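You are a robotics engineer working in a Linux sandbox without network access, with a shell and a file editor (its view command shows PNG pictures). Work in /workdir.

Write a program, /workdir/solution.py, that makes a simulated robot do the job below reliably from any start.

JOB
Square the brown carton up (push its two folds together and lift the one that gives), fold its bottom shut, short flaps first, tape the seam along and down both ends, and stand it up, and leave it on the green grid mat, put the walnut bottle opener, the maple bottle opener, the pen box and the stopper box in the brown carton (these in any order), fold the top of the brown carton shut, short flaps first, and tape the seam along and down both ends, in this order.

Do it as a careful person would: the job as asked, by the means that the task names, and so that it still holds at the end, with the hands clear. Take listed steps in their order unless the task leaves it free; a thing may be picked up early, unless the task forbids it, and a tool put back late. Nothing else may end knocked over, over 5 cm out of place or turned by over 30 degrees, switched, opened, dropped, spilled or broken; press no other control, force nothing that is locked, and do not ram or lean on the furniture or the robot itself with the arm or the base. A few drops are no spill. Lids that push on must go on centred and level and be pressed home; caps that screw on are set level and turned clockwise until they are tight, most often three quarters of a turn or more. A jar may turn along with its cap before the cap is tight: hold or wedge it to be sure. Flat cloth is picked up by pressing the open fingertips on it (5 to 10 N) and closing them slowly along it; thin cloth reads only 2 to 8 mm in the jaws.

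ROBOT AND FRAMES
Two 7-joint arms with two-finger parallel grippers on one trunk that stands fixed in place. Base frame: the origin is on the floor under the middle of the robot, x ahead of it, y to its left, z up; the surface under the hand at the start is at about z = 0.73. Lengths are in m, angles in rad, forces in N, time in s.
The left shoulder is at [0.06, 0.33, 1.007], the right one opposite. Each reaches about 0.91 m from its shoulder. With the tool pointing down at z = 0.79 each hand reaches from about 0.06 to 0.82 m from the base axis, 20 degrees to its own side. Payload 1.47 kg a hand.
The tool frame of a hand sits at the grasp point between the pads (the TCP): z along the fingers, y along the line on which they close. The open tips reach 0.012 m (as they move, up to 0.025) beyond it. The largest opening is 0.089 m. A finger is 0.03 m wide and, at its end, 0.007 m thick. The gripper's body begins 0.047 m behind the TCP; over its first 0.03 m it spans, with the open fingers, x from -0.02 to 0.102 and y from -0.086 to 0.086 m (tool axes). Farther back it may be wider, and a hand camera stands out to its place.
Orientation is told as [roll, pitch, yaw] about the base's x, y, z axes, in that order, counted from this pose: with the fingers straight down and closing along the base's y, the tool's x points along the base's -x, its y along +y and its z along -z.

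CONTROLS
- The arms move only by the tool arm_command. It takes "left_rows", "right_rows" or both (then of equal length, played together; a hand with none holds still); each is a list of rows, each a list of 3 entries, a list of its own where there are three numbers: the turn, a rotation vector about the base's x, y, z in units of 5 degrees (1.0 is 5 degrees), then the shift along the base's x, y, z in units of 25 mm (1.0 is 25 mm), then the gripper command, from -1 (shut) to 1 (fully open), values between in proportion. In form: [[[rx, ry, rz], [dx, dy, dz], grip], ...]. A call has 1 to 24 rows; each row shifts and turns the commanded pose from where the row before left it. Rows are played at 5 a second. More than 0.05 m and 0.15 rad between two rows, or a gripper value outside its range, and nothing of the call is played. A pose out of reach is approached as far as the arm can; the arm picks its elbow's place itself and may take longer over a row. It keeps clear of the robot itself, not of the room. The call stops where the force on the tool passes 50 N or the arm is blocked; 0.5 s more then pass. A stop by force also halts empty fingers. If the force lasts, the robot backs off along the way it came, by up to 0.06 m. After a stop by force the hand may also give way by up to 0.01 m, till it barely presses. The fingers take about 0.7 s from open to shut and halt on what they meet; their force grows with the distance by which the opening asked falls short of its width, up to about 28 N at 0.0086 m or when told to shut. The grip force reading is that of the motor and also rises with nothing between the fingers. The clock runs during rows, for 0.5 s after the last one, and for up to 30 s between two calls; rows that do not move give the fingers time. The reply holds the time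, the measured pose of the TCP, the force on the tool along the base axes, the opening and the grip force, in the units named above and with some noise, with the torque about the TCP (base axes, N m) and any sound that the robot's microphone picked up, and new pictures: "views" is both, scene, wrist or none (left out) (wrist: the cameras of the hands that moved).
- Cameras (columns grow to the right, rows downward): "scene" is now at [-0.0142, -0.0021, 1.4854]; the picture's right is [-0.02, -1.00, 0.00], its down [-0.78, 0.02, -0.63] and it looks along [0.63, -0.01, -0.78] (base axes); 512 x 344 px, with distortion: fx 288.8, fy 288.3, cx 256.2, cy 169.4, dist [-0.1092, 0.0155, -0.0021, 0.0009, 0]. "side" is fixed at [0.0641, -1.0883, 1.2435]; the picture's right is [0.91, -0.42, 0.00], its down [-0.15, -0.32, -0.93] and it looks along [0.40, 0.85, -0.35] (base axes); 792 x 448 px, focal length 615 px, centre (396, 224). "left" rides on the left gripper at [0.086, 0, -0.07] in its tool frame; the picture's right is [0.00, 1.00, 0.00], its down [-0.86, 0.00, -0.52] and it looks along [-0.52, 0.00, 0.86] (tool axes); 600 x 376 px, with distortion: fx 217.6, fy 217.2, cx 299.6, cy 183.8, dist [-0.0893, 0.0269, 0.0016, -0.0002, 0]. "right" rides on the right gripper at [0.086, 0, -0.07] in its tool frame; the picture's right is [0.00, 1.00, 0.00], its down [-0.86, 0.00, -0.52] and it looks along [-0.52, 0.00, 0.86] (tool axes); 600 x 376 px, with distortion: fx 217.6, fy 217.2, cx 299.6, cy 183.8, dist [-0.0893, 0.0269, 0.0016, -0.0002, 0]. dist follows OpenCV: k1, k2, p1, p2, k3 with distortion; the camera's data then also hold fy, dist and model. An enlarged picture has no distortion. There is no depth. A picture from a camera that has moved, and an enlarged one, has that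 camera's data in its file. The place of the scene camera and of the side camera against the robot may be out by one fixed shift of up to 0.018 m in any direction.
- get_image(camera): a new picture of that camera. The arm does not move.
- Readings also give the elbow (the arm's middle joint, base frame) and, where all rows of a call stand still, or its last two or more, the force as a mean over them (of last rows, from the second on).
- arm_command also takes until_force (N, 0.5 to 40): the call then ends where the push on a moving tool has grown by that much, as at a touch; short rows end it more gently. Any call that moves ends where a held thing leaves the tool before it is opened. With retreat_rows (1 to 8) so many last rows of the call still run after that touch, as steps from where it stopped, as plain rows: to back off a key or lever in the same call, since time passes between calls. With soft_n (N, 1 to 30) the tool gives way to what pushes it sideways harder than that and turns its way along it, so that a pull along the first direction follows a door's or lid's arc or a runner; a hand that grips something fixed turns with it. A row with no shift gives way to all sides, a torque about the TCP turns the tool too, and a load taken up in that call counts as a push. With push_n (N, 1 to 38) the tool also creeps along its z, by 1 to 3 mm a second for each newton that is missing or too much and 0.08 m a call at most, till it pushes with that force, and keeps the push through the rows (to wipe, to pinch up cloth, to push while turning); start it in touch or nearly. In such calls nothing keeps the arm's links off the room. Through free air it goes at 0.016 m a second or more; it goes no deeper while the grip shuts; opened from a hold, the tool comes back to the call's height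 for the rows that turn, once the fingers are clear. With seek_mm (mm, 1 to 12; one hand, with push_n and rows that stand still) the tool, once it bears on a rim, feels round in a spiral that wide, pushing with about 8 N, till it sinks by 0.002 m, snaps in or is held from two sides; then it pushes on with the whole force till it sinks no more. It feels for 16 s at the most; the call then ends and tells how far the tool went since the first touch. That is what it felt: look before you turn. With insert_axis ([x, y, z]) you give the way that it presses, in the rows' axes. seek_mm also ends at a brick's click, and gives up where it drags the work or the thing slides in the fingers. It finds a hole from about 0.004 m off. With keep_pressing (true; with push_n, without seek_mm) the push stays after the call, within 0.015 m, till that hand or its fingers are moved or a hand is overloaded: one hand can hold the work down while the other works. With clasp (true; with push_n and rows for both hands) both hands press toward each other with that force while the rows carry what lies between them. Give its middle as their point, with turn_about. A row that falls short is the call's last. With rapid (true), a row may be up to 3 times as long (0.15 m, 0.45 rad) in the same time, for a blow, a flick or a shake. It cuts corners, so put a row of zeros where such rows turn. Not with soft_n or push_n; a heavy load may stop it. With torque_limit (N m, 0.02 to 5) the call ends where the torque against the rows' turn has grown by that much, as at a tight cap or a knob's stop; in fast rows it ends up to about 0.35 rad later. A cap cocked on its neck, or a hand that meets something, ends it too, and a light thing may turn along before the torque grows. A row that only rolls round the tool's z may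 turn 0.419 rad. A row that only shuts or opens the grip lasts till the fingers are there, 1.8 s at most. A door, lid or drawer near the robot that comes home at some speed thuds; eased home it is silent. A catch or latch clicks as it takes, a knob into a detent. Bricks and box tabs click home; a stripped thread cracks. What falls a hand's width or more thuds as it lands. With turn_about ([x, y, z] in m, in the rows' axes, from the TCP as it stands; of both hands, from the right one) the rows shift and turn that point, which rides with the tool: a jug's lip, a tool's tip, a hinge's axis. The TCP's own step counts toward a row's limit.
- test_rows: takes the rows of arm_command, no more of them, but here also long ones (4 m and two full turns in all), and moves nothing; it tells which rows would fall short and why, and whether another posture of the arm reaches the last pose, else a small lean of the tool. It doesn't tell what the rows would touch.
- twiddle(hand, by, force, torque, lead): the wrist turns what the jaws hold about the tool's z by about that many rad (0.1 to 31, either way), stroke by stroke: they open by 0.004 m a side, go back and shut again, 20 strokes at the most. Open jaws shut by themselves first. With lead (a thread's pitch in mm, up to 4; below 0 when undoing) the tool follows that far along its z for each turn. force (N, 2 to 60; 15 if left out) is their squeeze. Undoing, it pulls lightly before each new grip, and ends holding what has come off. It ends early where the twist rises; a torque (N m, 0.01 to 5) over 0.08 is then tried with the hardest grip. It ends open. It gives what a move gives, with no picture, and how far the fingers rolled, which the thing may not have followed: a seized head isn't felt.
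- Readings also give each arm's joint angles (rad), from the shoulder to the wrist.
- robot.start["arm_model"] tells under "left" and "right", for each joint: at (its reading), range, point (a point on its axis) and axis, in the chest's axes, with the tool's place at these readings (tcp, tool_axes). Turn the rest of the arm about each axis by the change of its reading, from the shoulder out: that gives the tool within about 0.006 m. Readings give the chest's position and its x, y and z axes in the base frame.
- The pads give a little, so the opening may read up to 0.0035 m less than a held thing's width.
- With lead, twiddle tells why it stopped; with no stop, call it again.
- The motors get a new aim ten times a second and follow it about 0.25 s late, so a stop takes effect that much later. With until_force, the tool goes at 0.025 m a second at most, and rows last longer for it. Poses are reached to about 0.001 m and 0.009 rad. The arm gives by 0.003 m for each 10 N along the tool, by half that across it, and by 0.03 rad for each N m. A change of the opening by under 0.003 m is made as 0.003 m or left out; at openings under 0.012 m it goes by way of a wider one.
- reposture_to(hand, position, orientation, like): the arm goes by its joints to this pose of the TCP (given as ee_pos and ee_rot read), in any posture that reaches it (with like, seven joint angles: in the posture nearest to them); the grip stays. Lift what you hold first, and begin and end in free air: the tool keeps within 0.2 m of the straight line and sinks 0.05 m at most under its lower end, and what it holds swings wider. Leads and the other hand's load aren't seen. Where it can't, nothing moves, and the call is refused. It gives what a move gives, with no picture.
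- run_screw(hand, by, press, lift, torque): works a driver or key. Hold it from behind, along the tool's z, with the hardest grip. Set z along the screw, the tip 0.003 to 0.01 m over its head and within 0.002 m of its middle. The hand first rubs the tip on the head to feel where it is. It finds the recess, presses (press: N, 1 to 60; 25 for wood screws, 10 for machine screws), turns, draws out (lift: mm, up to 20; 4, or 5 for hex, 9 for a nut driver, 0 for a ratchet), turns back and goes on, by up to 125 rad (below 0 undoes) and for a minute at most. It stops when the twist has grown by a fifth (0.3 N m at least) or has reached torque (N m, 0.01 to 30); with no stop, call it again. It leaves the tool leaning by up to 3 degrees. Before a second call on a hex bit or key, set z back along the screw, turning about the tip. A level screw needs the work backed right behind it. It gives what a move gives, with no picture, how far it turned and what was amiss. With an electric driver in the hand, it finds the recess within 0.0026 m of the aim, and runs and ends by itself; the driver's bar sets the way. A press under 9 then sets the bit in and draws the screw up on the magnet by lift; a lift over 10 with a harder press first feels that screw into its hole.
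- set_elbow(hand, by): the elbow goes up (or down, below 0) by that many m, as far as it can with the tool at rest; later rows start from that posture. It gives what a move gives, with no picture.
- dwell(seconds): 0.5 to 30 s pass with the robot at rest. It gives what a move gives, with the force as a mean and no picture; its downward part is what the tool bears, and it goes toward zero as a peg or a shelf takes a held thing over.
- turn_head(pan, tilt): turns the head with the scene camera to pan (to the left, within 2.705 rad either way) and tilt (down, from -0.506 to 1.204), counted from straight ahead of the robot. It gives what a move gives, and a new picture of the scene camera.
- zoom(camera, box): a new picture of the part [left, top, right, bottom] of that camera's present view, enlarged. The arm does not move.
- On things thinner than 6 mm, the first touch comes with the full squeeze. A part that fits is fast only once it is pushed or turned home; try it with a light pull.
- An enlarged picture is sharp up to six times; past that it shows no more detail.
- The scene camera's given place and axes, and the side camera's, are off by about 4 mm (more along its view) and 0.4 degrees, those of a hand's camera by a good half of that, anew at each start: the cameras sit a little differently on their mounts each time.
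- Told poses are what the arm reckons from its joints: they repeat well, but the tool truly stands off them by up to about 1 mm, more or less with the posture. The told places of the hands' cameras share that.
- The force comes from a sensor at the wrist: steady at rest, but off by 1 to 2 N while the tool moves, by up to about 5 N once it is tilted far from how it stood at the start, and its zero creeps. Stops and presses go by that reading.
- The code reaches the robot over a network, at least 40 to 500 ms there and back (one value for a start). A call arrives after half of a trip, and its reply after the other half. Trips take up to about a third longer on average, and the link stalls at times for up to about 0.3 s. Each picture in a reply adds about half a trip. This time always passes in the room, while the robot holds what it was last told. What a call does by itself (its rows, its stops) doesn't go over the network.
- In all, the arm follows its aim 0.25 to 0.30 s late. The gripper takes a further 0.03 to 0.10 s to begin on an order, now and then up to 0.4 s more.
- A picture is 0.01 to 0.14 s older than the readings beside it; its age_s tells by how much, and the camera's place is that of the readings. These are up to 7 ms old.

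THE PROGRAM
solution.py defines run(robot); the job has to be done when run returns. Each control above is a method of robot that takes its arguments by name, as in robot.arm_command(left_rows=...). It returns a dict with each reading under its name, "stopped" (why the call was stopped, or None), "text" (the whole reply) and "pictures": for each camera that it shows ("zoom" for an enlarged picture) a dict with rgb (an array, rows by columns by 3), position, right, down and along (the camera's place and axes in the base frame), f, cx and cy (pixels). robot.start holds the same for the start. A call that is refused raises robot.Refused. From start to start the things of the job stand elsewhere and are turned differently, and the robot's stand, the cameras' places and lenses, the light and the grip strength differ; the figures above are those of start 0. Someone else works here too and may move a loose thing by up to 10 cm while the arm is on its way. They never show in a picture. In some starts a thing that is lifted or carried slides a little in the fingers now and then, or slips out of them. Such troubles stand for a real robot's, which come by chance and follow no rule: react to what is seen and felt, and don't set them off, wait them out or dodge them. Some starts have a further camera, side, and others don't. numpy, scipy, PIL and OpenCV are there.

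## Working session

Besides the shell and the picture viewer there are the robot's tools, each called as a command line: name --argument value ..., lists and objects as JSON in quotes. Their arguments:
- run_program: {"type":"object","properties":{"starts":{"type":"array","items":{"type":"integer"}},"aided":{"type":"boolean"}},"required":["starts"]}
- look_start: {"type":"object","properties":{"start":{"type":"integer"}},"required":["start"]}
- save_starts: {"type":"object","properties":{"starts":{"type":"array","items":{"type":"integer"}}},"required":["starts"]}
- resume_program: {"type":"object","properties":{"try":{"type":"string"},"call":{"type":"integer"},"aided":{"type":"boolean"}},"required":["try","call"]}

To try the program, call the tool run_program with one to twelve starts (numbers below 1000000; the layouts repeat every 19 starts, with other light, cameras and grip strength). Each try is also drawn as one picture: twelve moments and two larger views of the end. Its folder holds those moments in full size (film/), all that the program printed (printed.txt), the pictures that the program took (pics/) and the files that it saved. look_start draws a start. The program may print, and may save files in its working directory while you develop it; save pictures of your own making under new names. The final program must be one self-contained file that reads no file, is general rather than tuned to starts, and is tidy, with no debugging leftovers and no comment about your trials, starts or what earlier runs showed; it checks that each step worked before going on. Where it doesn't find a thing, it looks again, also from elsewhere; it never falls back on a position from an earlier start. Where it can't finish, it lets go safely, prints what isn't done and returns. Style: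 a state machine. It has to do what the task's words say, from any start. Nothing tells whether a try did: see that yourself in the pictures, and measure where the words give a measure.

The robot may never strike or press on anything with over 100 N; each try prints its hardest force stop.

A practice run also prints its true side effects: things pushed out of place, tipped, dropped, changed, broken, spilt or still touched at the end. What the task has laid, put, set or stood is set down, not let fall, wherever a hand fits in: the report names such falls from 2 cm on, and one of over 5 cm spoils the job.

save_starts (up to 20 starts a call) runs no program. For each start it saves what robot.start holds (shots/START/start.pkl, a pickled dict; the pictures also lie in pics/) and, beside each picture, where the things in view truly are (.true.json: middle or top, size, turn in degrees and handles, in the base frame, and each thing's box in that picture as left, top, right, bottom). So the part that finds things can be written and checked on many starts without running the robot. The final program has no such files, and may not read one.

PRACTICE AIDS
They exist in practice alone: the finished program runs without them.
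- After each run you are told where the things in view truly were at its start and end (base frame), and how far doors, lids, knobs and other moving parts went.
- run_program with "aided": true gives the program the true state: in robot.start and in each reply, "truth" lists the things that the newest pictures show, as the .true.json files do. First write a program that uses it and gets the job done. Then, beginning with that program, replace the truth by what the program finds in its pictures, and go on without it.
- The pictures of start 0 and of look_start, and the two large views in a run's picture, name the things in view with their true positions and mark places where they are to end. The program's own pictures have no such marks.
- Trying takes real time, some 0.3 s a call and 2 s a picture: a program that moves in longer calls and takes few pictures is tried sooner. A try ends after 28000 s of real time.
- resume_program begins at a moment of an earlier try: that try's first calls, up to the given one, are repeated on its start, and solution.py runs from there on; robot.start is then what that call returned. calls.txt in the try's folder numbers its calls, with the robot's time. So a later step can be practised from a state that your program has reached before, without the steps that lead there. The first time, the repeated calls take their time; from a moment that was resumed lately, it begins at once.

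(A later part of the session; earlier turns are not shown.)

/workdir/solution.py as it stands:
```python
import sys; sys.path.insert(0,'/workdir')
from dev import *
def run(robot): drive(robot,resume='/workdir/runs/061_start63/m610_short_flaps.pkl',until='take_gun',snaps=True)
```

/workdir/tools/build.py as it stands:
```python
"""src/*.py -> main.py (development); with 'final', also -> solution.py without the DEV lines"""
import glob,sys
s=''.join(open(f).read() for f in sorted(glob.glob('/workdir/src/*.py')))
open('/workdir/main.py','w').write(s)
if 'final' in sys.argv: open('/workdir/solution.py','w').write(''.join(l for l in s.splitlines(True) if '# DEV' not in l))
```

```bash
cd /workdir && cat src/c_eyes.py; cat tmp/wrapper.py; cat dev.py; cat tools/lg
```

```text
# ---------------------------------------------------------------- seeing

Sighting = namedtuple('Sighting', 'place form score')


class View:
    """A picture with its camera. A fault is the camera's shift and turn off its told pose, in its own axes."""

    def __init__(self, camera, picture, balls, white=None):
        self.camera, self.picture = camera, picture
        self.told = np.array(picture['position']), np.array([picture[key] for key in ('right', 'down', 'along')]).T
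        self.lens = np.array([[picture['f'], 0, picture['cx']], [0, picture.get('fy', picture['f']), picture['cy']], [0, 0, 1]])
        self.dist = np.zeros(5) if picture.get('dist') is None else np.array(picture['dist'], float)
        self.correct(np.zeros(6))
        light = np.log(cv2.GaussianBlur(picture['rgb'].astype(np.float32), (0, 0), 0.7) + 6)
        self.tint = light[..., :2] - light[..., 1:]
        self.free = self._free_of(balls)
        self.white = self._table_tint(light[..., 1]) if white is None else white
        self.maps = {}

    def correct(self, fault):
        eye, axes = self.told
        self.eye, self.axes = eye + axes @ fault[:3], axes @ Rotation.from_rotvec(fault[3:]).as_matrix()

    def _free_of(self, balls):
        """One where no part of the arms is in the picture."""
        height, width = self.tint.shape[:2]
        grid = np.stack(np.meshgrid(np.arange(2.0, width, 4), np.arange(2.0, height, 4)), -1)
        flat = cv2.undistortPoints(grid.reshape(-1, 1, 2), self.lens, self.dist).reshape(grid.shape)
        rays = unit(np.dstack([flat, np.ones(grid.shape[:2])])) @ self.axes.T
        centres = balls[:, :3] - self.eye
        near = np.sqrt(np.maximum((centres ** 2).sum(1) - balls[:, 3] ** 2, 0))
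        free = ~((rays @ centres.T > near) & (near > 0)).any(axis=2)
        return cv2.resize(free.astype(np.float32), (width, height), interpolation=cv2.INTER_NEAREST)

    def _table_tint(self, light):
        points = vec(*product(np.arange(0.4, 0.75, 0.008), np.arange(-0.6, 0.35, 0.008), [TABLE]))
        red, blue, light, free = (self.read(image, points) for image in (*cv2.split(self.tint), light, self.free))
        plain = (free > 0.99) & (np.abs(red) < 0.17) & (np.abs(blue) < 0.22)
        if plain.sum() < 50:
            raise Trouble('the table is not in sight')
        plain &= light >= np.percentile(light[plain], 30)
        return vec(np.median(red[plain]), np.median(blue[plain]))

    def pixels(self, points):
        x, y, z = np.moveaxis((points - self.eye) @ self.axes, -1, 0)
        x, y = np.clip([x, y] / np.maximum(z, 1e-3), -3, 3)
        k1, k2, p1, p2, k3 = self.dist
        r2 = x * x + y * y
        gain = 1 + r2 * (k1 + r2 * (k2 + r2 * k3))
        bent = [x * gain + 2 * p1 * x * y + p2 * (r2 + 2 * x * x), y * gain + p1 * (r2 + 2 * y * y) + 2 * p2 * x * y]
        return np.stack(bent, -1) * self.lens.diagonal()[:2] + self.lens[:2, 2]

    def read(self, image, points):
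        columns, rows = np.moveaxis(self.pixels(points) - 0.5, -1, 0)
        return ndimage.map_coordinates(image, [rows, columns], order=1)

    def likeness(self, colour):
        """A map that is 1 where the picture has the colour, -1 where it has not, and 0 where it does not tell."""
        if colour not in self.maps:
            first, last, radius = map(np.array, COLOURS[colour])
            stroke, off = last - first, self.tint - self.white - first
            off = off - np.clip(off @ stroke / (stroke @ stroke + 1e-9), 0, 1)[..., None] * stroke
            like = np.clip(2.5 * (1 - np.linalg.norm(off, axis=2) / radius), -1, 1) * self.free
            self.maps[colour] = (like - self.likeness('table')) / 2 if colour == 'mat' else like
        return self.maps[colour]

    def rim(self, shape, spacing):
        """Points of a shape's outline as seen from here, as weights of its corners, with their outward normals."""
        corners = np.vstack(shape)
        pick, rays = np.eye(len(corners)), corners - self.eye
        weights, normals, cones = [], [], []
        for body in np.split(np.arange(len(corners)), np.cumsum([len(body) for body in shape])[:-1]):
            flat = rays[body] @ tool(rays[body].mean(0), vec(0.6, 0.8, 0))
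            hull = body[cv2.convexHull(np.float32(flat[:, :2] / flat[:, 2:]), returnPoints=False).ravel()]
            cones.append(unit(np.cross(rays[np.roll(hull, -1)], rays[hull])))
            for first, last, normal in zip(hull, np.roll(hull, -1), cones[-1]):
                count = int(np.linalg.norm(corners[last] - corners[first]) / spacing + 0.7)
                for share in (np.arange(count) + 0.5) / max(count, 1):
                    weights.append((1 - share) * pick[first] + share * pick[last])
                    normals.append(normal)
        weights, normals = np.array(weights), np.array(normals)
        beyond = weights @ rays + 0.0007 * normals
        bare = np.all([(beyond @ cone.T).max(axis=1) > 0 for cone in cones], axis=0)
        return weights[bare], normals[bare]

    def edges(self, shape, colour, reach):
        """The planes through the camera in which a colour ends near a shape's outline, and how many were looked for."""
        weights, normals = self.rim(shape, 0.005)
        points = weights @ np.vstack(shape)
        offsets = np.arange(-reach - 0.003, reach + 0.00301, 0.0005)
        across = points[:, None] + offsets[:, None] * normals[:, None]
        sums = np.cumsum(self.read(self.likeness(colour), across), axis=1)
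        steps = (2 * sums[:, 6:-6] - sums[:, :-12] - sums[:, 12:]) / 6
        offsets = offsets[6:-6] + 0.00025
        best = np.argmax(steps - 0.3 * np.abs(offsets) / reach, axis=1)
        in_sight = self.read(self.free, across).min(axis=1) > 0.5
        found = in_sight & (steps[np.arange(len(best)), best] > (1.25 if colour == 'mat' else 0.9))
        rays = unit(self._halfway(points + offsets[best, None] * normals, normals) - self.eye)
        planes = unit(normals - rays * (normals * rays).sum(1, keepdims=True)) @ self.axes
        return weights[found], planes[found], in_sight.sum()

    def _halfway(self, points, normals):
        """Moves points that are near an edge to where the colours of its two sides are mixed evenly."""
        half = 3 * np.linalg.norm(points - self.eye, axis=1, keepdims=True) / self.lens[0, 0] * normals
        across = points[:, None] + np.linspace(-1, 1, 13)[:, None] * half[:, None]
        rgb = np.dstack([self.read(plane, across) for plane in cv2.split(self.picture['rgb'].astype(np.float32))])
        rgb -= rgb[:, -2:].mean(1, keepdims=True)
        inner = rgb[:, :2].mean(1, keepdims=True)
        share = np.clip((rgb * inner).sum(2) / ((inner ** 2).sum(2) + 1), 0, 1).mean(1, keepdims=True)
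        return points + (2 * share - 1) * 13 / 12 * half

    def misses(self, shape, edges):
        weights, planes, _ = edges
        return ((weights @ np.vstack(shape) - self.eye) @ self.axes * planes).sum(1)

    def search(self, model, colour, guesses, span):
        """The best of some guesses at a model's numbers, each tried all over a span of x and y, the first two."""
        like, best = self.likeness(colour), (-np.inf, None)
        shifts = vec(*product(np.arange(-span[0], span[0], 0.005), np.arange(-span[1], span[1], 0.005), [0]))
        if len(guesses) > 1:
            probes = model(guesses[0])[0].mean(0) + np.pad(rectangle(0.03, 0.03) + [(0, 0)], ((0, 0), (0, 1)))
            shifts = shifts[self.read(like, probes + shifts[:, None]).max(axis=1) > -0.3]
        for guess in guesses if len(shifts) else ():
            shape = model(guess)
            weights, normals = self.rim(shape, np.ptp(np.vstack(shape), axis=0).max() / 12)
            points = weights @ np.vstack(shape) + shifts[:, None]
            scores = (self.read(like, points - 0.005 * normals) - self.read(like, points + 0.006 * normals)).mean(1)
            if scores.max() > best[0]:
                best = scores.max(), guess + np.pad(shifts[scores.argmax(), :2], (0, len(guess) - 2))
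        return best[1]

    def fit(self, model, colour, start, spread):
        """Refines a model's numbers. Also tells what share of its outline in sight agrees, and what share is in sight."""
        numbers = start
        for reach in (0.012, 0.008, 0.004):
            edges = self.edges(model(numbers), colour, reach)
            numbers = settle(lambda trial: self.misses(model(trial), edges) / (reach / 4), numbers, start, spread)
        agreed = (np.abs(self.misses(model(numbers), edges)) < 0.002).sum()
        return numbers, agreed / max(edges[2], 1), edges[2] / len(self.rim(model(numbers), 0.005)[0])


def settle(misses, numbers, start, spread):
    """The numbers that make the misses least, outliers aside, and stay within about a spread of the start."""
    def terms(scaled):
        miss = misses(start + scaled * spread)
        return np.r_[np.sign(miss) * np.sqrt(np.log1p(miss ** 2)), scaled]

    return start + least_squares(terms, (numbers - start) / spread, method='lm', max_nfev=30 * len(start)).x * spread


class Eyes:
    """Finds the things by laying their shapes over the pictures."""

    def __init__(self, robot, arms):
        self.robot, self.arms = robot, arms
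        self.faults = {camera: np.zeros(6) for camera in ('scene', *HANDS)}
        self.white = {}
        self.scene = None

    def view(self, camera, picture):
        view = View(camera, picture, self.arms.balls(camera), self.white.get(camera))
        self.white[camera] = view.white
        view.correct(self.faults[camera])
        return view

    def glance(self, hand):
        return self.view(hand, self.robot.get_image(camera=hand)['pictures'][hand])

    def face_table(self):
        self.scene = self.view('scene', self.robot.turn_head(pan=-0.12, tilt=0.88)['pictures']['scene'])

    def zoom(self, corners, margin):
        """An enlarged picture of the scene round some corners."""
        around = np.vstack([corners + vec(x, y, 0) for x, y in rectangle(2 * margin, 2 * margin)])
        pixels = np.clip(self.scene.pixels(around), 0, self.scene.free.shape[::-1])
        box = [*np.floor(pixels.min(0)), *np.ceil(pixels.max(0))]
        return self.view('scene', self.robot.zoom(camera='scene', box=[int(side) for side in box])['pictures']['zoom'])

    def calibrate(self, views):
        """Finds the mat, and the faults of the cameras with which all views agree on its outline."""
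        def model(numbers):
            return mat_shape(Place(*numbers[:2], TABLE, numbers[2]))

        def posed(numbers):
            self.faults = dict(zip(self.faults, numbers[3:].reshape(3, 6)))
            for view in views:
                view.correct(self.faults[view.camera])
            return model(numbers)

        def misses(numbers):
            shape = posed(numbers)
            return np.concatenate([view.misses(shape, marks) for view, marks in zip(views, edges)])

        def guess(view, near, span):
            return view.search(model, 'mat', [near], (span, span))

        rough = guess(self.scene, vec(0.56, -0.16, 0), 0.2)
        views = views + [self.zoom(model(rough)[0], 0.03)]
        own = [view.fit(model, 'mat', guess(view, rough, 0.04), vec(0.01, 0.01, 1))[0] for view in views]
        edges = [view.edges(model(numbers), 'mat', 0.006) for view, numbers in zip(views, own)]
        numbers = start = np.r_[np.median(own[:-1], axis=0), np.zeros(18)]
        spread = np.r_[0.02, 0.02, 2, [0.012] * 3, [0.004] * 3, ([0.002] * 3 + [0.003] * 3) * 2]
        for scale in (0.01, 0.002, 0.001):
            numbers = settle(lambda trial: misses(trial) / scale, numbers, start, spread)
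            edges = [view.edges(posed(numbers), 'mat', 0.004) for view in views]
        if (np.abs(misses(numbers)) < 0.002).sum() < 150:
            raise Trouble('the mat was not found')
        self.scene.correct(self.faults['scene'])
        return Place(*numbers[:2], TABLE, numbers[2])

    def locate(self, view, shape_at, colour, guesses, span, spread):
        """The place of a shape in a view, or None. Its numbers are x, y, yaw and whatever else the shape takes."""
        def model(numbers):
            return shape_at(Place(numbers[0], numbers[1], TABLE, numbers[2]), *numbers[3:])

        numbers = view.search(model, colour, guesses, span)
        if numbers is None:
            return None
        numbers, agreed, in_sight = view.fit(model, colour, numbers, vec(0.02, 0.02, *spread))
        return Sighting(Place(*numbers[:2], TABLE, numbers[2]), numbers[3:], agreed * min(1, in_sight / 0.5))

    def views(self, shape, margin, camera):
        """Views of a shape, one after the other: beginning with a hand's, or ending with one if 'any' hand is free."""
        if camera in HANDS:
            yield self.glance(camera)
            self.arms.shift(camera, 0.04 * (EZ - EX))
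            yield self.glance(camera)
        corners = np.vstack(shape)
        yield from (self.zoom(corners, wider) for wider in (margin, margin + 0.1))
        if camera == 'any':
            hand = 'left' if corners[:, 1].mean() > -0.3 else 'right'
            self.arms.swing_to(hand, LOOKOUT[hand], HAND_DOWN, POSTURE['lookout'][hand])
            view = self.glance(hand)
            self.arms.park(hand)
            yield view

    def seek(self, name, views, guess, span, turns, shape_at, colour, forms=((),), spread=()):
        """Looks in one view after the other till a thing is found, in the one of its forms that fits best."""
        for view in views:
            sightings = [self.locate(view, shape_at, colour, [vec(*guess.point[:2], guess.yaw + by, *form) for by in turns],
                                     span, (8, *spread)) for form in forms]
            best = max(filter(None, sightings), key=lambda sighting: sighting.score, default=None)
            if best and best.score > 0.55:
                return best
        raise Trouble(f'the {name} was not found')

    def good(self, name, guess, span=(0.12, 0.12), camera='scene'):
        turns = range(0, 360, 9) if 'opener' in name else range(-90, 90, 6)
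        views = self.views(good_shape(name, guess), max(span) - 0.03, camera)
        return self.seek(name, views, guess, span, turns, lambda place: good_shape(name, place), name).place

    def gun(self, guess, span=(0.12, 0.12), camera='scene'):
        views = self.views(gun_shape(guess), max(span) - 0.06, camera)
        place = self.seek(GUN, views, guess, span, range(-180, 180, 6), gun_shape, GUN).place
        return Place(*place.point[:2], TABLE + GUN_HEIGHT, place.yaw)

    def gun_in_hand(self):
        """Where the handle shows the right hand to be on the gun: x, y and z, then its pitch and yaw."""
        point, axes = self.arms.pose('right')
        handle = prism(Place(0, 0, 0, 0), rectangle(*HANDLE), -0.0105, 0.0115)

        def model(numbers):
            hold = turn(EZ, numbers[4]) @ turn(EY, numbers[3]) @ GUN_HOLD
            return [point + (handle - numbers[:3]) @ hold @ axes.T]

        for _ in range(2):
            view = self.glance('right')
            fits = [view.fit(model, 'handle', vec(*GUN_GRASP, pitch, 0), vec(0.004, 0.003, 0.004, 8, 3)) for pitch in (0, -8)]
            numbers, agreed, _ = max(fits, key=lambda fit: fit[1])
            if agreed > 0.6:
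                return numbers
        raise Trouble('the tape gun is not in the fingers as it should be')

    def tape_shares(self, box, hand):
        """How much of the nearer half of the seam, and of the top of the end wall under a hand, has tape on it."""
        view, side = self.glance(hand), SIDE[hand]
        seam = [box.at(0, side * along, TOP) for along in np.linspace(0, 0.1, 21)]
        wall = [box.at(0, side * END, TOP - down) for down in np.linspace(0.01, 0.03, 11)]
        warmth = cv2.GaussianBlur(view.tint.sum(2), (0, 0), 1)
        shares = []
        for line in (seam, wall):
            across = view.read(warmth, np.array(line)[:, None] + np.outer([-0.045, -0.008, 0.008, 0.045], box.ex))
            shares.append(np.mean(across[:, 1:3].min(axis=1) - across[:, ::3].mean(axis=1) > 0.15))
        return shares

    def lying_carton(self, guess, camera='scene'):
        """The carton on a long wall. The more it is thought to be open, the freer is its shear."""
        def shape_at(place, shear):
            return lying_shape(Place(*place.point, place.yaw, shear))

        views = self.views(lying_shape(guess), 0.08, camera)
        place, form, _ = self.seek('lying carton', views, guess, (0.16, 0.16), range(-45, 46, 3), shape_at, 'carton',
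                                   [[guess.shear]], [np.clip(guess.shear - FLAT_SHEAR, 0.01, 15)])
        return Place(*place.point, place.yaw, max(form[0], FLAT_SHEAR))

    def any_carton(self, guess):
        """The unfolded carton, whether it lies or stands on its flaps."""
        def shape_at(place, shear, stands):
            if stands > 0.5:
                return standing_shape(Place(*place.point[:2], ON_FLAPS, place.yaw, shear), OPEN)
            return lying_shape(Place(*place.point, place.yaw, max(shear, 1)))

        forms = [(FLAT_SHEAR, 0), (15, 0), (30, 0), (60, 0), (90, 0), (60, 1), (90, 1)]
        place, (shear, stands), _ = self.seek('carton', self.views(mat_shape(guess), 0.08, 'any'), guess, (0.2, 0.25),
                                              range(-48, 49, 6), shape_at, 'carton', forms, [15, 0.001])
        return Place(*place.point[:2], ON_FLAPS if stands > 0.5 else TABLE, place.yaw, max(shear, FLAT_SHEAR))

    def standing_carton(self, guess, *flaps, camera='scene'):
        """The standing carton, and the angles of its upper flaps, which are about like one of the given sets."""
        def shape_at(place, shear, *angles):
            return standing_shape(Place(*place.point[:2], guess.point[2], place.yaw, shear), angles)

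        views = self.views(standing_shape(guess, flaps[0]), 0.03, camera)
        place, form, _ = self.seek('standing carton', views, guess, (0.12, 0.12), range(-24, 25, 4), shape_at, 'carton',
                                   [(guess.shear, *angles) for angles in flaps], [3 + abs(90 - guess.shear) / 3, 8, 8, 8, 8])
        return Place(*place.point[:2], guess.point[2], place.yaw, form[0]), form[1:]
import sys; sys.path.insert(0,'/workdir')
from dev import *
def run(robot): drive(robot,snaps=False)
"""development harness: logging, truth, state save/restore"""
import sys,os,pickle,json,time,traceback; sys.path.insert(0,'/workdir')
import numpy as np, main as M, lib
from main import *
np.set_printoptions(precision=4,suppress=True,linewidth=220)
CAMS=pickle.load(open('/workdir/shots/0/start.pkl','rb'))
LO,HI=np.array(CAMS['arm_model']['left']['range']).T
SHOWQ=False
class Spy:
    """wraps the robot: counts calls, keeps the truth, logs"""
    def __init__(s,robot,n0=0):
        s._r=robot; s.start=robot.start; s.Refused=robot.Refused; s.n=n0; s.truth={}; s.seen=set(); s.last=robot.start; s.note(robot.start); s.showq=SHOWQ; s.at={}; s.job=None; s.goods=False; s.prev=None; s.log=open('log.txt','w')
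    def note(s,r):
        if r.get('truth'): s.seen={t['name'] for t in r['truth']}
        for t in r.get('truth') or []: s.truth[t['name']]=t
        if 'left_ee_pos' in r: s.last=r
    def moved(s):
        """loose things that changed place, and the place of held things in the hand"""
        o=''; job=s.job
        for n in(*GOODS,'red tape gun','green grid mat'):
            if n not in s.seen: continue
            t=s.truth[n]; p=np.array(t.get('centre',t.get('top'))); hand=None
            for h,(name,_) in (job.arms.loads.items() if job else()):
                if name in n: hand=h
            if hand:
                R=Rotation.from_euler('xyz',s.last[hand+'_ee_rot']).as_matrix()@HAND_DOWN; p=R.T@(p-s.last[hand+'_ee_pos'])
            k=(hand,p,t['yaw']); old=s.at.get(n)
            if old is None or old[0]!=hand or np.linalg.norm(old[1]-p)>(0.003 if hand else 0.005) or (not hand and abs((old[2]-k[2]+90)%180-90)>4):
                s.at[n]=k
                if old: o+=f" [{n.split()[-2] if 'gun' in n else n[:3]} {'in' if hand else 'at'} {np.round(p*1000).astype(int).tolist()}{'' if hand else ' y%.0f t%s'%(t['yaw'],t.get('tilt'))}]"
        return o
    def rol(s):
        J=s.job; t=s.truth.get('red tape gun')
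        if not(J and J.hold and 'right' in J.arms.loads and getattr(J,'now','') in('first_end','down_end')): return ''
        old=J.arms.reading; J.arms.reading=s.last; a=J.roller_place(); p,R=J.arms.pose('right'); J.arms.reading=old; o=f' rol {a[0]*1e3:.1f} {a[1]*1e3:.1f} {a[2]:.0f}'
        if 'red tape gun' in s.seen:
            c=np.array(t['centre']); z=-R[:,2]; e=c-np.array(t['handles'][0]); e=unit(e); z=unit(z-e*(z@e)); x=turn(z,-np.degrees(np.arctan2(0.0173,0.0933)))@e; y=np.cross(z,x)
            q=J.box.local(c+0.1432*x-0.051*y); o+=f' true {q[1]*1e3:.1f} {(q[2]-TOP)*1e3:.1f} x{q[0]*1e3:.1f}'
        return o
    def ang(s):
        T=s.truth
        if 'brown carton' not in T: return ''
        a=' '.join(''.join(w[0] for w in n.split()[2:])[:2]+'%d'%t['now']+('' if n in s.seen else '?') for n,t in sorted(T.items()) if 'now' in t and t['now'] and not n.endswith(('back wall','right wall')) and abs(t['now'])>2.5)
        if s.goods and T['brown carton']['centre'][2]<0.79 and 'pen box' in T:
            c=T['brown carton']; B=Place(*c['centre'],c['yaw']+90)
            for n in GOODS:
                d=B.axes.T@(np.array(T[n]['centre'])-B.at(-0.077,0,-0.05))
                if abs(d[0])<0.08 and abs(d[1])<0.12 and n in s.seen: a+=f" {n[:3]}{np.round(d*1000).astype(int).tolist()}/{(T[n]['yaw']-B.yaw+45)%90-45:.0f}/{T[n].get('tilt')}"
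        c=T['brown carton']; a+=' c%s y%s t%s'%(c['centre'],c['yaw'],c['tilt']); k=a.replace('?',''); same=k==getattr(s,'prev',None); s.prev=k; return '' if same else a
    def __getattr__(s,name):
        f=getattr(s._r,name)
        def call(**k):
            s.n+=1
            try: r=f(**k)
            except s.Refused as e:
                print(s.n,name,'REFUSED',e,file=s.log,flush=True); raise
            s.note(r)
            if name in('arm_command','reposture_to','set_elbow'):
                fr=sys._getframe(1)
                while fr.f_back and not isinstance(fr.f_locals.get('self'),M.Job) and fr.f_code.co_filename.endswith('main.py'): fr=fr.f_back
                o=f"{s.n} {fr.f_code.co_name}:{fr.f_lineno} t{r['clock']:.0f}"
                for h in HANDS:
                    if not(h+'_rows' in k or k.get('hand')==h):
                        if np.linalg.norm(r[h+'_ft_force'])>3: o+=f" {h[0]}{np.linalg.norm(r[h+'_ft_force']):.0f}N"
                    else:
                        q=np.array(r[h+'_joint angles']); m=np.minimum(q-LO,HI-q)
                        o+=f" {h[0].upper()}{np.round(r[h+'_ee_pos'],3).tolist()} F{np.round(r[h+'_ft_force'],1).tolist()} w{r[h+'_gripper_width']*1000:.0f}".replace(', ',' ')
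                        if m.min()<0.25: o+=f' !J{m.argmin()+1}={q[m.argmin()]:.2f}'
                        if (name=='reposture_to' and k.get('hand')==h) or (s.showq and h+'_rows' in k): o+=(' q'+str(np.round(q,1).tolist())+' e'+str(np.round(r[h+'_elbow'],2).tolist())).replace(', ',' ')
                ex=[l[:260] if 'reach' in l else l[:90] for l in r['text'].split('\n') if l and not l.startswith(('clock','left_','right_','chest','head','left joints','right joints','stops so far'))]
                print(o+s.rol(),s.ang()+s.moved(),*ex,file=s.log,flush=True)
            return r
        return call
def tplace(t,flip=False):
    yaw=t['yaw']+(90 if t['size'][1]>t['size'][0] else 0)
    return Place(*t['centre'],yaw)
def true_place(T,name):
    try:
        if name in GOODS: return tplace(T[name])
        if name==GUN: return Place(*T['red tape gun']['centre'],T['red tape gun']['yaw'])
        t=T['brown carton']; sh=T['brown carton left wall']['now']
        if name!='standing carton': return Place(*t['centre'][:2],TABLE,t['yaw']+90,sh)
        l,r=(np.array(T[f'brown carton {h} wall']['centre']) for h in HANDS)
        if (l-r)[1]<0: l,r=r,l
        d=l-r; return Place(*(l+r)/2,np.degrees(np.arctan2(d[1],d[0]))-90,sh)
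    except KeyError: return None
RealEyes=M.Eyes
class TruthEyes(RealEyes):
    """the real eyes, with every look saved and compared with the truth"""
    def view(s,camera,picture):
        v=RealEyes.view(s,camera,picture); v.rec=dict(camera=camera,picture=picture,balls=s.arms.balls(camera),white=v.white,fault=s.faults[camera]); s.recs=getattr(s,'recs',[])+[v.rec]; return v
    def peek(s,name,hands,shape=None):
        s.recs=[]
        for h in hands: s.glance(h)
        if shape is not None: s.zoom(np.vstack(shape)*(1,1,0)+(0,0,s.arms.point['right'][2]-0.05),0.08)
        pickle.dump(dict(name=name,views=s.recs,truth=s.robot.truth,box=s.robot.job.box,pose={h:s.arms.pose(h) for h in HANDS},reading={k:v for k,v in s.arms.reading.items() if k!='pictures'}),open(f'p{s.robot.n:03d}_{name}.pkl','wb')); s.recs=[]
    def gun_in_hand(s):
        s.recs=[]; n=None
        try: n=RealEyes.gun_in_hand(s); return n
        finally:
            t=s.robot.truth.get('red tape gun'); p,R=s.arms.pose('right'); o=''
            if t: c=R.T@(np.array(t['centre'])-p); e=R.T@(np.array(t['handles'][0])-p)-c; o=f"true {np.round(c*1000,1)} {np.degrees(np.arctan2(e[2],e[0])):.1f}"
            print('   hold',None if n is None else np.round(n*[1e3,1e3,1e3,1,1],1),o,file=s.robot.log,flush=True)
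            pickle.dump(dict(views=s.recs,truth=s.robot.truth,pose={h:s.arms.pose(h) for h in HANDS}),open(f'p{s.robot.n:03d}_gun.pkl','wb')); s.recs=[]
    def tape_shares(s,box,hand):
        s.recs=[]; r=RealEyes.tape_shares(s,box,hand); print('   tape',hand,np.round(r,2),file=s.robot.log,flush=True)
        pickle.dump(dict(views=s.recs,truth=s.robot.truth,box=box),open(f'p{s.robot.n:03d}_tape.pkl','wb')); s.recs=[]; return r
    def calibrate(s,views):
        m=RealEyes.calibrate(s,views); t=s.robot.truth.get('green grid mat'); pickle.dump(dict(views=s.recs,truth=s.robot.truth),open('v_cal.pkl','wb')); s.recs=[]
        print('   cal',np.round((m.point-t['top'])[:2]*1000,1) if t else m.point,round(m.yaw,2),{c[0]:np.round(f*1000,1).tolist() for c,f in s.faults.items()},file=s.robot.log); return m
    def seek(s,name,views,guess,*a,**k):
        r=None; s.recs=[]
        try: r=RealEyes.seek(s,name,views,guess,*a,**k); return r
        finally:
            t=true_place(s.robot.truth,name); pickle.dump(dict(name=name,views=s.recs,guess=guess,true=t,truth=s.robot.truth,got=r),open(f'v{s.robot.n:03d}_{name.split()[0]}.pkl','wb'))
            o='none' if r is None else f"q{r.score:.2f} {np.round(r.form).astype(int).tolist()} "+(f"at {np.round(r.place.point[:2],3)} {r.place.yaw:.0f}" if t is None else f"err {np.round((r.place.point-t.point)[:2]*1000,1)} {(r.place.yaw-t.yaw+90)%180-90:.1f} sh{t.shear:.0f}")
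            print('   see',name,s.recs[-1]['camera'] if s.recs else '',len(s.recs),o,file=s.robot.log,flush=True); s.recs=[]
def snap(job,name,pt=None,rad=0.2,cam='side'):
    pt=job.box.point+0.04*EZ if pt is None else pt
    c=CAMS['pictures'][cam]; u=lib.proj(c,pt); d=(pt-c['position'])@c['along']; k=c['f']*rad/d; H,W=c['rgb'].shape[:2]
    try: lib.save(job.robot.zoom(camera=cam,box=[int(b) for b in(max(0,u[0]-k*W/H),max(0,u[1]-k),min(W,u[0]+k*W/H),min(H,u[1]+k))])['pictures']['zoom'],name)
    except job.robot.Refused: pass
SKIP=('robot','arms','eyes')
def drive(robot,resume=None,state='survey',until='stop',truth=True,snaps=True,after=None,force=None,patch=None):
    mem=pickle.load(open(resume,'rb')) if resume else None
    spy=Spy(robot,mem['n'] if mem else 0)
    M.Eyes=TruthEyes
    if mem: spy.start=dict(mem['start'],**{k:v for k,v in robot.start.items() if k!='pictures'}); spy.start.update({k:v for k,v in mem['reading'].items() if k not in robot.start})
    job=spy.job=M.Job(spy)
    if mem:
        job.__dict__.update(mem['job']); job.arms.point,job.arms.axes,job.arms.opening,job.arms.loads=mem['arms']; state=mem['state']; spy.truth={**mem['truth'],**spy.truth}
        job.eyes.__dict__.update(mem.get('eyes',{})); state=force or state; job.__dict__.update(patch or {})
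    t0=time.time(); said=[]; M.print=lambda *a:(said.append(a),print('!!',*a),print('!!',*a,file=spy.log))
    try:
        while True:
            pickle.dump(dict(n=spy.n,state=state,job={k:v for k,v in job.__dict__.items() if k not in SKIP},arms=(job.arms.point,job.arms.axes,job.arms.opening,job.arms.loads),truth=spy.truth,
                eyes={k:v for k,v in job.eyes.__dict__.items() if k not in('robot','r','arms','recs')},
                reading={k:v for k,v in job.arms.reading.items() if k!='pictures'},start={k:v for k,v in spy.start.items() if k!='pictures'}),open(f'm{spy.n:03d}_{state}.pkl','wb'))
            if state in(until,'stop'): break
            print(f'{spy.n}:{state}',end=' '); print('==',state,file=spy.log)
            old=job.now=state; nf=len(said); state=job.step(state)
            if (snaps or len(said)>nf and state!='stop') and job.box is not None: snap(job,f's{spy.n:03d}_{old}')
        if after: after(job)
    except Trouble as e:
        print('TROUBLE',e); print('TROUBLE',e,file=spy.log); snap(job,'s999',job.mat.point+0.15*EZ,0.3)
    except Exception: traceback.print_exc(file=sys.stdout)
    spy.log.close(); print('real',round(time.time()-t0))
    return job
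#!/bin/bash
# print log of the last (or given) run, optionally from a pattern on
d=${D:-$(ls -d /workdir/runs/* | tail -1)}
if [ -n "$1" ]; then sed -n "/== $1/,\$p" $d/log.txt | cut -c1-${W:-220}; else cut -c1-${W:-220} $d/log.txt; fi
```

```bash
cd /workdir && python3 tools/build.py && cp tmp/wrapper.py solution.py && cat solution.py
```

```text
import sys; sys.path.insert(0,'/workdir')
from dev import *
def run(robot): drive(robot,snaps=False)
```

run_program --starts '[72,59,45,29]' --aided true

```text
start 72: the program ran to its end; ended at 788 s after 351 calls; force stops 0; side effects: none; picture: runs/067_start72/film.png
truly, at the start (base frame, m): brown carton middle [0.588, -0.135, 0.732], turned -90.0 degrees; green grid mat top [0.588, -0.21, 0.73], turned -90.0 degrees; walnut bottle opener middle [0.578, 0.137, 0.741], turned -4.0 degrees; brown carton inside top [0.546, -0.135, 0.808], turned -90.0 degrees; maple bottle opener middle [0.493, 0.168, 0.741], turned -161.0 degrees; pen box middle [0.653, 0.105, 0.743], turned -180.0 degrees; stopper box middle [0.766, 0.155, 0.749], turned -45.0 degrees; brown carton back bottom flap middle [0.502, -0.285, 0.741], turned to 0.0 degrees (shut 90.0, open 0.0); brown carton right bottom flap middle [0.506, -0.32, 0.734], turned to -0.0 degrees (shut 90.0, open 0.0); brown carton back wall middle [0.588, -0.285, 0.741], turned to 178.0 degrees (shut 90.0, open 0.0); brown carton front bottom flap middle [0.502, -0.135, 0.732], turned to 0.0 degrees (shut 90.0, open 0.0); brown carton right wall middle [0.588, -0.32, 0.734], turned to 2.0 degrees (shut 90.0, open 0.0); brown carton left bottom flap middle [0.506, -0.1, 0.738], turned to 0.0 degrees (shut 90.0, open 0.0); brown carton left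 wall middle [0.588, -0.1, 0.738], turned to 2.0 degrees (shut 90.0, open 0.0); brown carton back top flap middle [0.674, -0.285, 0.741], turned to 0.0 degrees (shut 90.0, open 0.0); brown carton right top flap middle [0.67, -0.32, 0.734], turned to -0.0 degrees (shut 90.0, open 0.0)
truly, at the end (base frame, m): brown carton middle [0.615, -0.134, 0.78], turned -77.0 degrees; green grid mat top [0.588, -0.21, 0.73], turned -90.0 degrees; walnut bottle opener middle [0.54, -0.188, 0.77], turned 18.0 degrees; brown carton inside top [0.54, -0.151, 0.738], turned -77.0 degrees; maple bottle opener middle [0.539, -0.19, 0.748], turned -158.0 degrees; pen box middle [0.532, -0.173, 0.793], turned -160.0 degrees; stopper box middle [0.564, -0.092, 0.756], turned -71.0 degrees
truly, parts that move: brown carton back bottom flap turns from 90 (shut) to 0 (open) degrees: 0 at the start, -13.1 to 90.3 on the way, 90 at the end; brown carton right bottom flap turns from 90 (shut) to 0 (open) degrees: -0 at the start, -0.2 to 91.8 on the way, 89.7 at the end; brown carton back wall turns from 90 (shut) to 0 (open) degrees: 178 at the start, 46.2 to 178 on the way, 90.2 at the end; brown carton front bottom flap turns from 90 (shut) to 0 (open) degrees: 0 at the start, 0 to 90.3 on the way, 90 at the end; brown carton right wall turns from 90 (shut) to 0 (open) degrees: 2 at the start, 2 to 133.8 on the way, 89.8 at the end; brown carton left bottom flap turns from 90 (shut) to 0 (open) degrees: 0 at the start, -0.5 to 91.8 on the way, 89.7 at the end; brown carton left wall turns from 90 (shut) to 0 (open) degrees: 2 at the start, 2 to 133.8 on the way, 89.8 at the end; brown carton back top flap turns from 90 (shut) to 0 (open) degrees: 0 at the start, -1.8 to 90.3 on the way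, 90.2 at the end
0:survey 11:find_things 16:make_room 17:square 36:upend 46:overfold 54:short_flaps 63:long_flaps 71:shut 76:take_gun 84:lift_gun 89:first_end 111:seam 117:last_end 122:down_end 128:leave_seam 133:put_gun 143:check_tape 151:turn_over 167:pick 174:stow 185:pick 192:fetch 198:pick 205:stow 217:pick 224:stow 235:pick 242:stow 254:short_flaps 263:long_flaps 271:shut 276:take_gun 284:lift_gun 289:first_end 309:seam 314:last_end 319:down_end 325:leave_seam 330:put_gun 340:check_tape 349:finish !! The job is done.
real 692

start 59: the program ran to its end; ended at 871 s after 376 calls; force stops 0; side effects: none; picture: runs/067_start59/film.png
truly, at the start (base frame, m): brown carton middle [0.638, -0.185, 0.732], turned -90.0 degrees; green grid mat top [0.638, -0.26, 0.73], turned -90.0 degrees; walnut bottle opener middle [0.573, 0.005, 0.741], turned -90.0 degrees; brown carton inside top [0.596, -0.185, 0.808], turned -90.0 degrees; maple bottle opener middle [0.601, 0.136, 0.741], turned 178.0 degrees; pen box middle [0.745, 0.128, 0.743], turned 96.0 degrees; stopper box middle [0.705, -0.003, 0.749], turned 33.0 degrees; brown carton back bottom flap middle [0.552, -0.335, 0.741], turned to 0.0 degrees (shut 90.0, open 0.0); brown carton right bottom flap middle [0.556, -0.37, 0.734], turned to -0.0 degrees (shut 90.0, open 0.0); brown carton front bottom flap middle [0.552, -0.185, 0.732], turned to 0.0 degrees (shut 90.0, open 0.0); brown carton back wall middle [0.638, -0.335, 0.741], turned to 178.0 degrees (shut 90.0, open 0.0); brown carton left bottom flap middle [0.556, -0.15, 0.738], turned to 0.0 degrees (shut 90.0, open 0.0); brown carton right wall middle [0.638, -0.37, 0.734], turned to 2.0 degrees (shut 90.0, open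 0.0); brown carton left wall middle [0.638, -0.15, 0.738], turned to 2.0 degrees (shut 90.0, open 0.0); brown carton back top flap middle [0.724, -0.335, 0.741], turned to 0.0 degrees (shut 90.0, open 0.0); brown carton right top flap middle [0.72, -0.37, 0.734], turned to -0.0 degrees (shut 90.0, open 0.0)
truly, at the end (base frame, m): brown carton middle [0.663, -0.175, 0.78], turned -77.0 degrees; green grid mat top [0.638, -0.26, 0.73], turned -90.0 degrees; walnut bottle opener middle [0.588, -0.231, 0.77], turned -163.0 degrees; brown carton inside top [0.588, -0.192, 0.738], turned -77.0 degrees; maple bottle opener middle [0.586, -0.233, 0.748], turned -158.0 degrees; pen box middle [0.58, -0.218, 0.794], turned 19.0 degrees; stopper box middle [0.61, -0.133, 0.756], turned -70.0 degrees
truly, parts that move: brown carton back bottom flap turns from 90 (shut) to 0 (open) degrees: 0 at the start, -13.8 to 90.3 on the way, 90 at the end; brown carton right bottom flap turns from 90 (shut) to 0 (open) degrees: -0 at the start, -0.3 to 91.4 on the way, 89.7 at the end; brown carton front bottom flap turns from 90 (shut) to 0 (open) degrees: 0 at the start, 0 to 90.3 on the way, 90 at the end; brown carton back wall turns from 90 (shut) to 0 (open) degrees: 178 at the start, 45.7 to 178 on the way, 90.2 at the end; brown carton left bottom flap turns from 90 (shut) to 0 (open) degrees: 0 at the start, -0.8 to 91.2 on the way, 89.7 at the end; brown carton right wall turns from 90 (shut) to 0 (open) degrees: 2 at the start, 2 to 134.3 on the way, 89.8 at the end; brown carton left wall turns from 90 (shut) to 0 (open) degrees: 2 at the start, 2 to 134.3 on the way, 89.8 at the end; brown carton back top flap turns from 90 (shut) to 0 (open) degrees: 0 at the start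, -2.2 to 90.3 on the way, 90.2 at the end
0:survey 11:find_things 16:make_room 25:make_room 26:square 45:upend 54:overfold 63:short_flaps 72:long_flaps 80:shut 85:take_gun 93:lift_gun 98:first_end 120:seam 126:last_end 131:down_end 137:leave_seam 142:put_gun 152:check_tape 160:turn_over 176:pick 183:stow 194:pick 201:fetch 207:pick !! pick: the left hand did not get hold of the stopper box
214:review_goods 218:review_carton 222:pick 229:stow 241:pick 250:stow 261:pick 268:stow 280:short_flaps 289:long_flaps 297:shut 302:take_gun 310:lift_gun 315:first_end 337:seam 343:last_end 348:down_end 353:leave_seam !! leave_seam: the right hand fell short by 0.032 m
355:leave_seam !! leave_seam: the right hand fell short by 0.054 m
357:leave_seam !! leave_seam: the right hand fell short by 0.054 m
359:leave_seam !! leave_seam: the right hand fell short by 0.054 m
361:leave_seam !! leave_seam: the right hand fell short by 0.054 m
363:leave_seam !! leave_seam: the right hand fell short by 0.054 m
365:leave_seam !! leave_seam: the right hand fell short by 0.054 m
367:leave_seam 367:give_up !! Not done: fold and tape its top; leave the tape gun in its place
real 749

start 45: the program ran to its end; ended at 788 s after 353 calls; force stops 0; side effects: none; picture: runs/067_start45/film.png
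truly, at the start (base frame, m): brown carton middle [0.656, -0.108, 0.732], turned -74.0 degrees; green grid mat top [0.638, -0.11, 0.73], turned -90.0 degrees; walnut bottle opener middle [0.553, 0.14, 0.741], turned -100.0 degrees; brown carton inside top [0.616, -0.119, 0.808], turned -74.0 degrees; maple bottle opener middle [0.493, 0.262, 0.741], turned -4.0 degrees; pen box middle [0.696, 0.325, 0.743], turned -122.0 degrees; stopper box middle [0.732, 0.174, 0.749], turned -133.0 degrees; brown carton back bottom flap middle [0.615, -0.276, 0.741], turned to 0.0 degrees (shut 90.0, open 0.0); brown carton back wall middle [0.698, -0.251, 0.741], turned to 178.0 degrees (shut 90.0, open 0.0); brown carton right bottom flap middle [0.629, -0.308, 0.734], turned to -0.0 degrees (shut 90.0, open 0.0); brown carton front bottom flap middle [0.573, -0.132, 0.732], turned to 0.0 degrees (shut 90.0, open 0.0); brown carton left bottom flap middle [0.567, -0.097, 0.738], turned to 0.0 degrees (shut 90.0, open 0.0); brown carton back top flap middle [0.781, -0.227, 0.741], turned to 0.0 degrees (shut 90.0, open 0.0); brown carton left wall middle [0.646, -0.074, 0.738], turned to 2.0 degrees (shut 90.0, open 0.0); brown carton right top flap middle [0.787, -0.262, 0.734], turned to -0.0 degrees (shut 90.0, open 0.0); red tape gun middle [0.651, -0.436, 0.759], turned -17.0 degrees
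truly, at the end (base frame, m): brown carton middle [0.664, -0.131, 0.78], turned -77.0 degrees; green grid mat top [0.638, -0.11, 0.73], turned -90.0 degrees; walnut bottle opener middle [0.586, -0.189, 0.77], turned -160.0 degrees; brown carton inside top [0.589, -0.148, 0.738], turned -77.0 degrees; maple bottle opener middle [0.588, -0.194, 0.748], turned 24.0 degrees; pen box middle [0.581, -0.174, 0.794], turned -160.0 degrees; stopper box middle [0.612, -0.092, 0.756], turned -70.0 degrees
truly, parts that move: brown carton back bottom flap turns from 90 (shut) to 0 (open) degrees: 0 at the start, -13.6 to 90.3 on the way, 90 at the end; brown carton back wall turns from 90 (shut) to 0 (open) degrees: 178 at the start, 46.4 to 178 on the way, 90.3 at the end; brown carton right bottom flap turns from 90 (shut) to 0 (open) degrees: -0 at the start, -0.4 to 91.4 on the way, 89.7 at the end; brown carton front bottom flap turns from 90 (shut) to 0 (open) degrees: 0 at the start, 0 to 90.3 on the way, 90 at the end; brown carton left bottom flap turns from 90 (shut) to 0 (open) degrees: 0 at the start, -0.3 to 91.3 on the way, 89.7 at the end; brown carton back top flap turns from 90 (shut) to 0 (open) degrees: 0 at the start, -2.4 to 90.3 on the way, 90.2 at the end; brown carton left wall turns from 90 (shut) to 0 (open) degrees: 2 at the start, 2 to 133.6 on the way, 89.7 at the end; brown carton right top flap turns from 90 (shut) to 0 (open) degrees: -0 at the start, -0 to 91.4 on the way, 89.9 at the end
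0:survey 11:find_things 16:make_room 25:make_room 26:square 45:upend 55:overfold 64:short_flaps 73:long_flaps 81:shut 86:take_gun 94:lift_gun 101:first_end 121:seam 127:last_end 132:down_end 138:leave_seam 144:put_gun 154:check_tape 162:turn_over 178:pick 185:stow 196:pick 203:stow 215:pick 222:stow 233:pick 240:stow 252:short_flaps 261:long_flaps 269:shut 274:take_gun 282:lift_gun 289:first_end 310:seam 315:last_end 320:down_end 326:leave_seam 332:put_gun 342:check_tape 351:finish !! The job is done.
real 690

start 29: the program ran to its end; ended at 761 s after 343 calls; force stops 0; side effects: none; picture: runs/067_start29/film.png
truly, at the start (base frame, m): brown carton middle [0.488, 0.015, 0.732], turned -90.0 degrees; green grid mat top [0.488, -0.06, 0.73], turned -90.0 degrees; walnut bottle opener middle [0.431, 0.193, 0.741], turned 74.0 degrees; brown carton inside top [0.446, 0.015, 0.808], turned -90.0 degrees; maple bottle opener middle [0.408, 0.33, 0.741], turned 25.0 degrees; pen box middle [0.553, 0.255, 0.743], turned -180.0 degrees; stopper box middle [0.658, 0.238, 0.749], turned -25.0 degrees; brown carton back wall middle [0.488, -0.135, 0.741], turned to 178.0 degrees (shut 90.0, open 0.0); brown carton back top flap middle [0.574, -0.135, 0.741], turned to 0.0 degrees (shut 90.0, open 0.0); brown carton front top flap middle [0.574, 0.015, 0.732], turned to 0.0 degrees (shut 90.0, open 0.0); brown carton left wall middle [0.488, 0.05, 0.738], turned to 2.0 degrees (shut 90.0, open 0.0); brown carton left top flap middle [0.57, 0.05, 0.738], turned to 0.0 degrees (shut 90.0, open 0.0); brown carton back bottom flap middle [0.402, -0.135, 0.741], turned to 0.0 degrees (shut 90.0, open 0.0); brown carton front bottom flap middle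 [0.402, 0.015, 0.732], turned to 0.0 degrees (shut 90.0, open 0.0); brown carton left bottom flap middle [0.406, 0.05, 0.738], turned to 0.0 degrees (shut 90.0, open 0.0); carton leaflet middle [0.837, -0.08, 0.863], turned -90.0 degrees
truly, at the end (base frame, m): brown carton middle [0.592, -0.082, 0.78], turned -77.0 degrees; green grid mat top [0.488, -0.06, 0.73], turned -90.0 degrees; walnut bottle opener middle [0.515, -0.136, 0.77], turned 18.0 degrees; brown carton inside top [0.517, -0.099, 0.738], turned -77.0 degrees; maple bottle opener middle [0.514, -0.142, 0.748], turned 21.0 degrees; pen box middle [0.507, -0.119, 0.793], turned -160.0 degrees; stopper box middle [0.536, -0.042, 0.756], turned -69.0 degrees; red tape gun middle [0.511, -0.371, 0.759], turned 5.0 degrees
truly, parts that move: brown carton back wall turns from 90 (shut) to 0 (open) degrees: 178 at the start, 46.2 to 178 on the way, 90.2 at the end; brown carton back top flap turns from 90 (shut) to 0 (open) degrees: 0 at the start, -2.2 to 90.3 on the way, 90.2 at the end; brown carton front top flap turns from 90 (shut) to 0 (open) degrees: 0 at the start, -1.8 to 90.3 on the way, 90.2 at the end; brown carton left wall turns from 90 (shut) to 0 (open) degrees: 2 at the start, 2 to 133.8 on the way, 89.8 at the end; brown carton left top flap turns from 90 (shut) to 0 (open) degrees: 0 at the start, -1.2 to 91.9 on the way, 89.9 at the end; brown carton back bottom flap turns from 90 (shut) to 0 (open) degrees: 0 at the start, -13.6 to 90.3 on the way, 90 at the end; brown carton front bottom flap turns from 90 (shut) to 0 (open) degrees: 0 at the start, 0 to 90.3 on the way, 90 at the end; brown carton left bottom flap turns from 90 (shut) to 0 (open) degrees: 0 at the start, -0.3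 to 92.1 on the way, 89.7 at the end
0:survey 11:find_things 16:make_room 25:make_room 26:square 45:upend 55:overfold 64:short_flaps 73:long_flaps 81:shut 86:take_gun 94:lift_gun 99:first_end 118:seam 123:last_end 128:down_end 134:leave_seam 139:put_gun 149:check_tape 157:turn_over 173:pick 180:stow 191:pick 198:stow 210:pick 217:stow 228:pick 235:stow 247:short_flaps 256:long_flaps 264:shut 268:take_gun 276:lift_gun 281:first_end 300:seam 307:last_end 312:down_end 317:leave_seam 323:put_gun 333:check_tape 341:finish !! The job is done.
real 678
```

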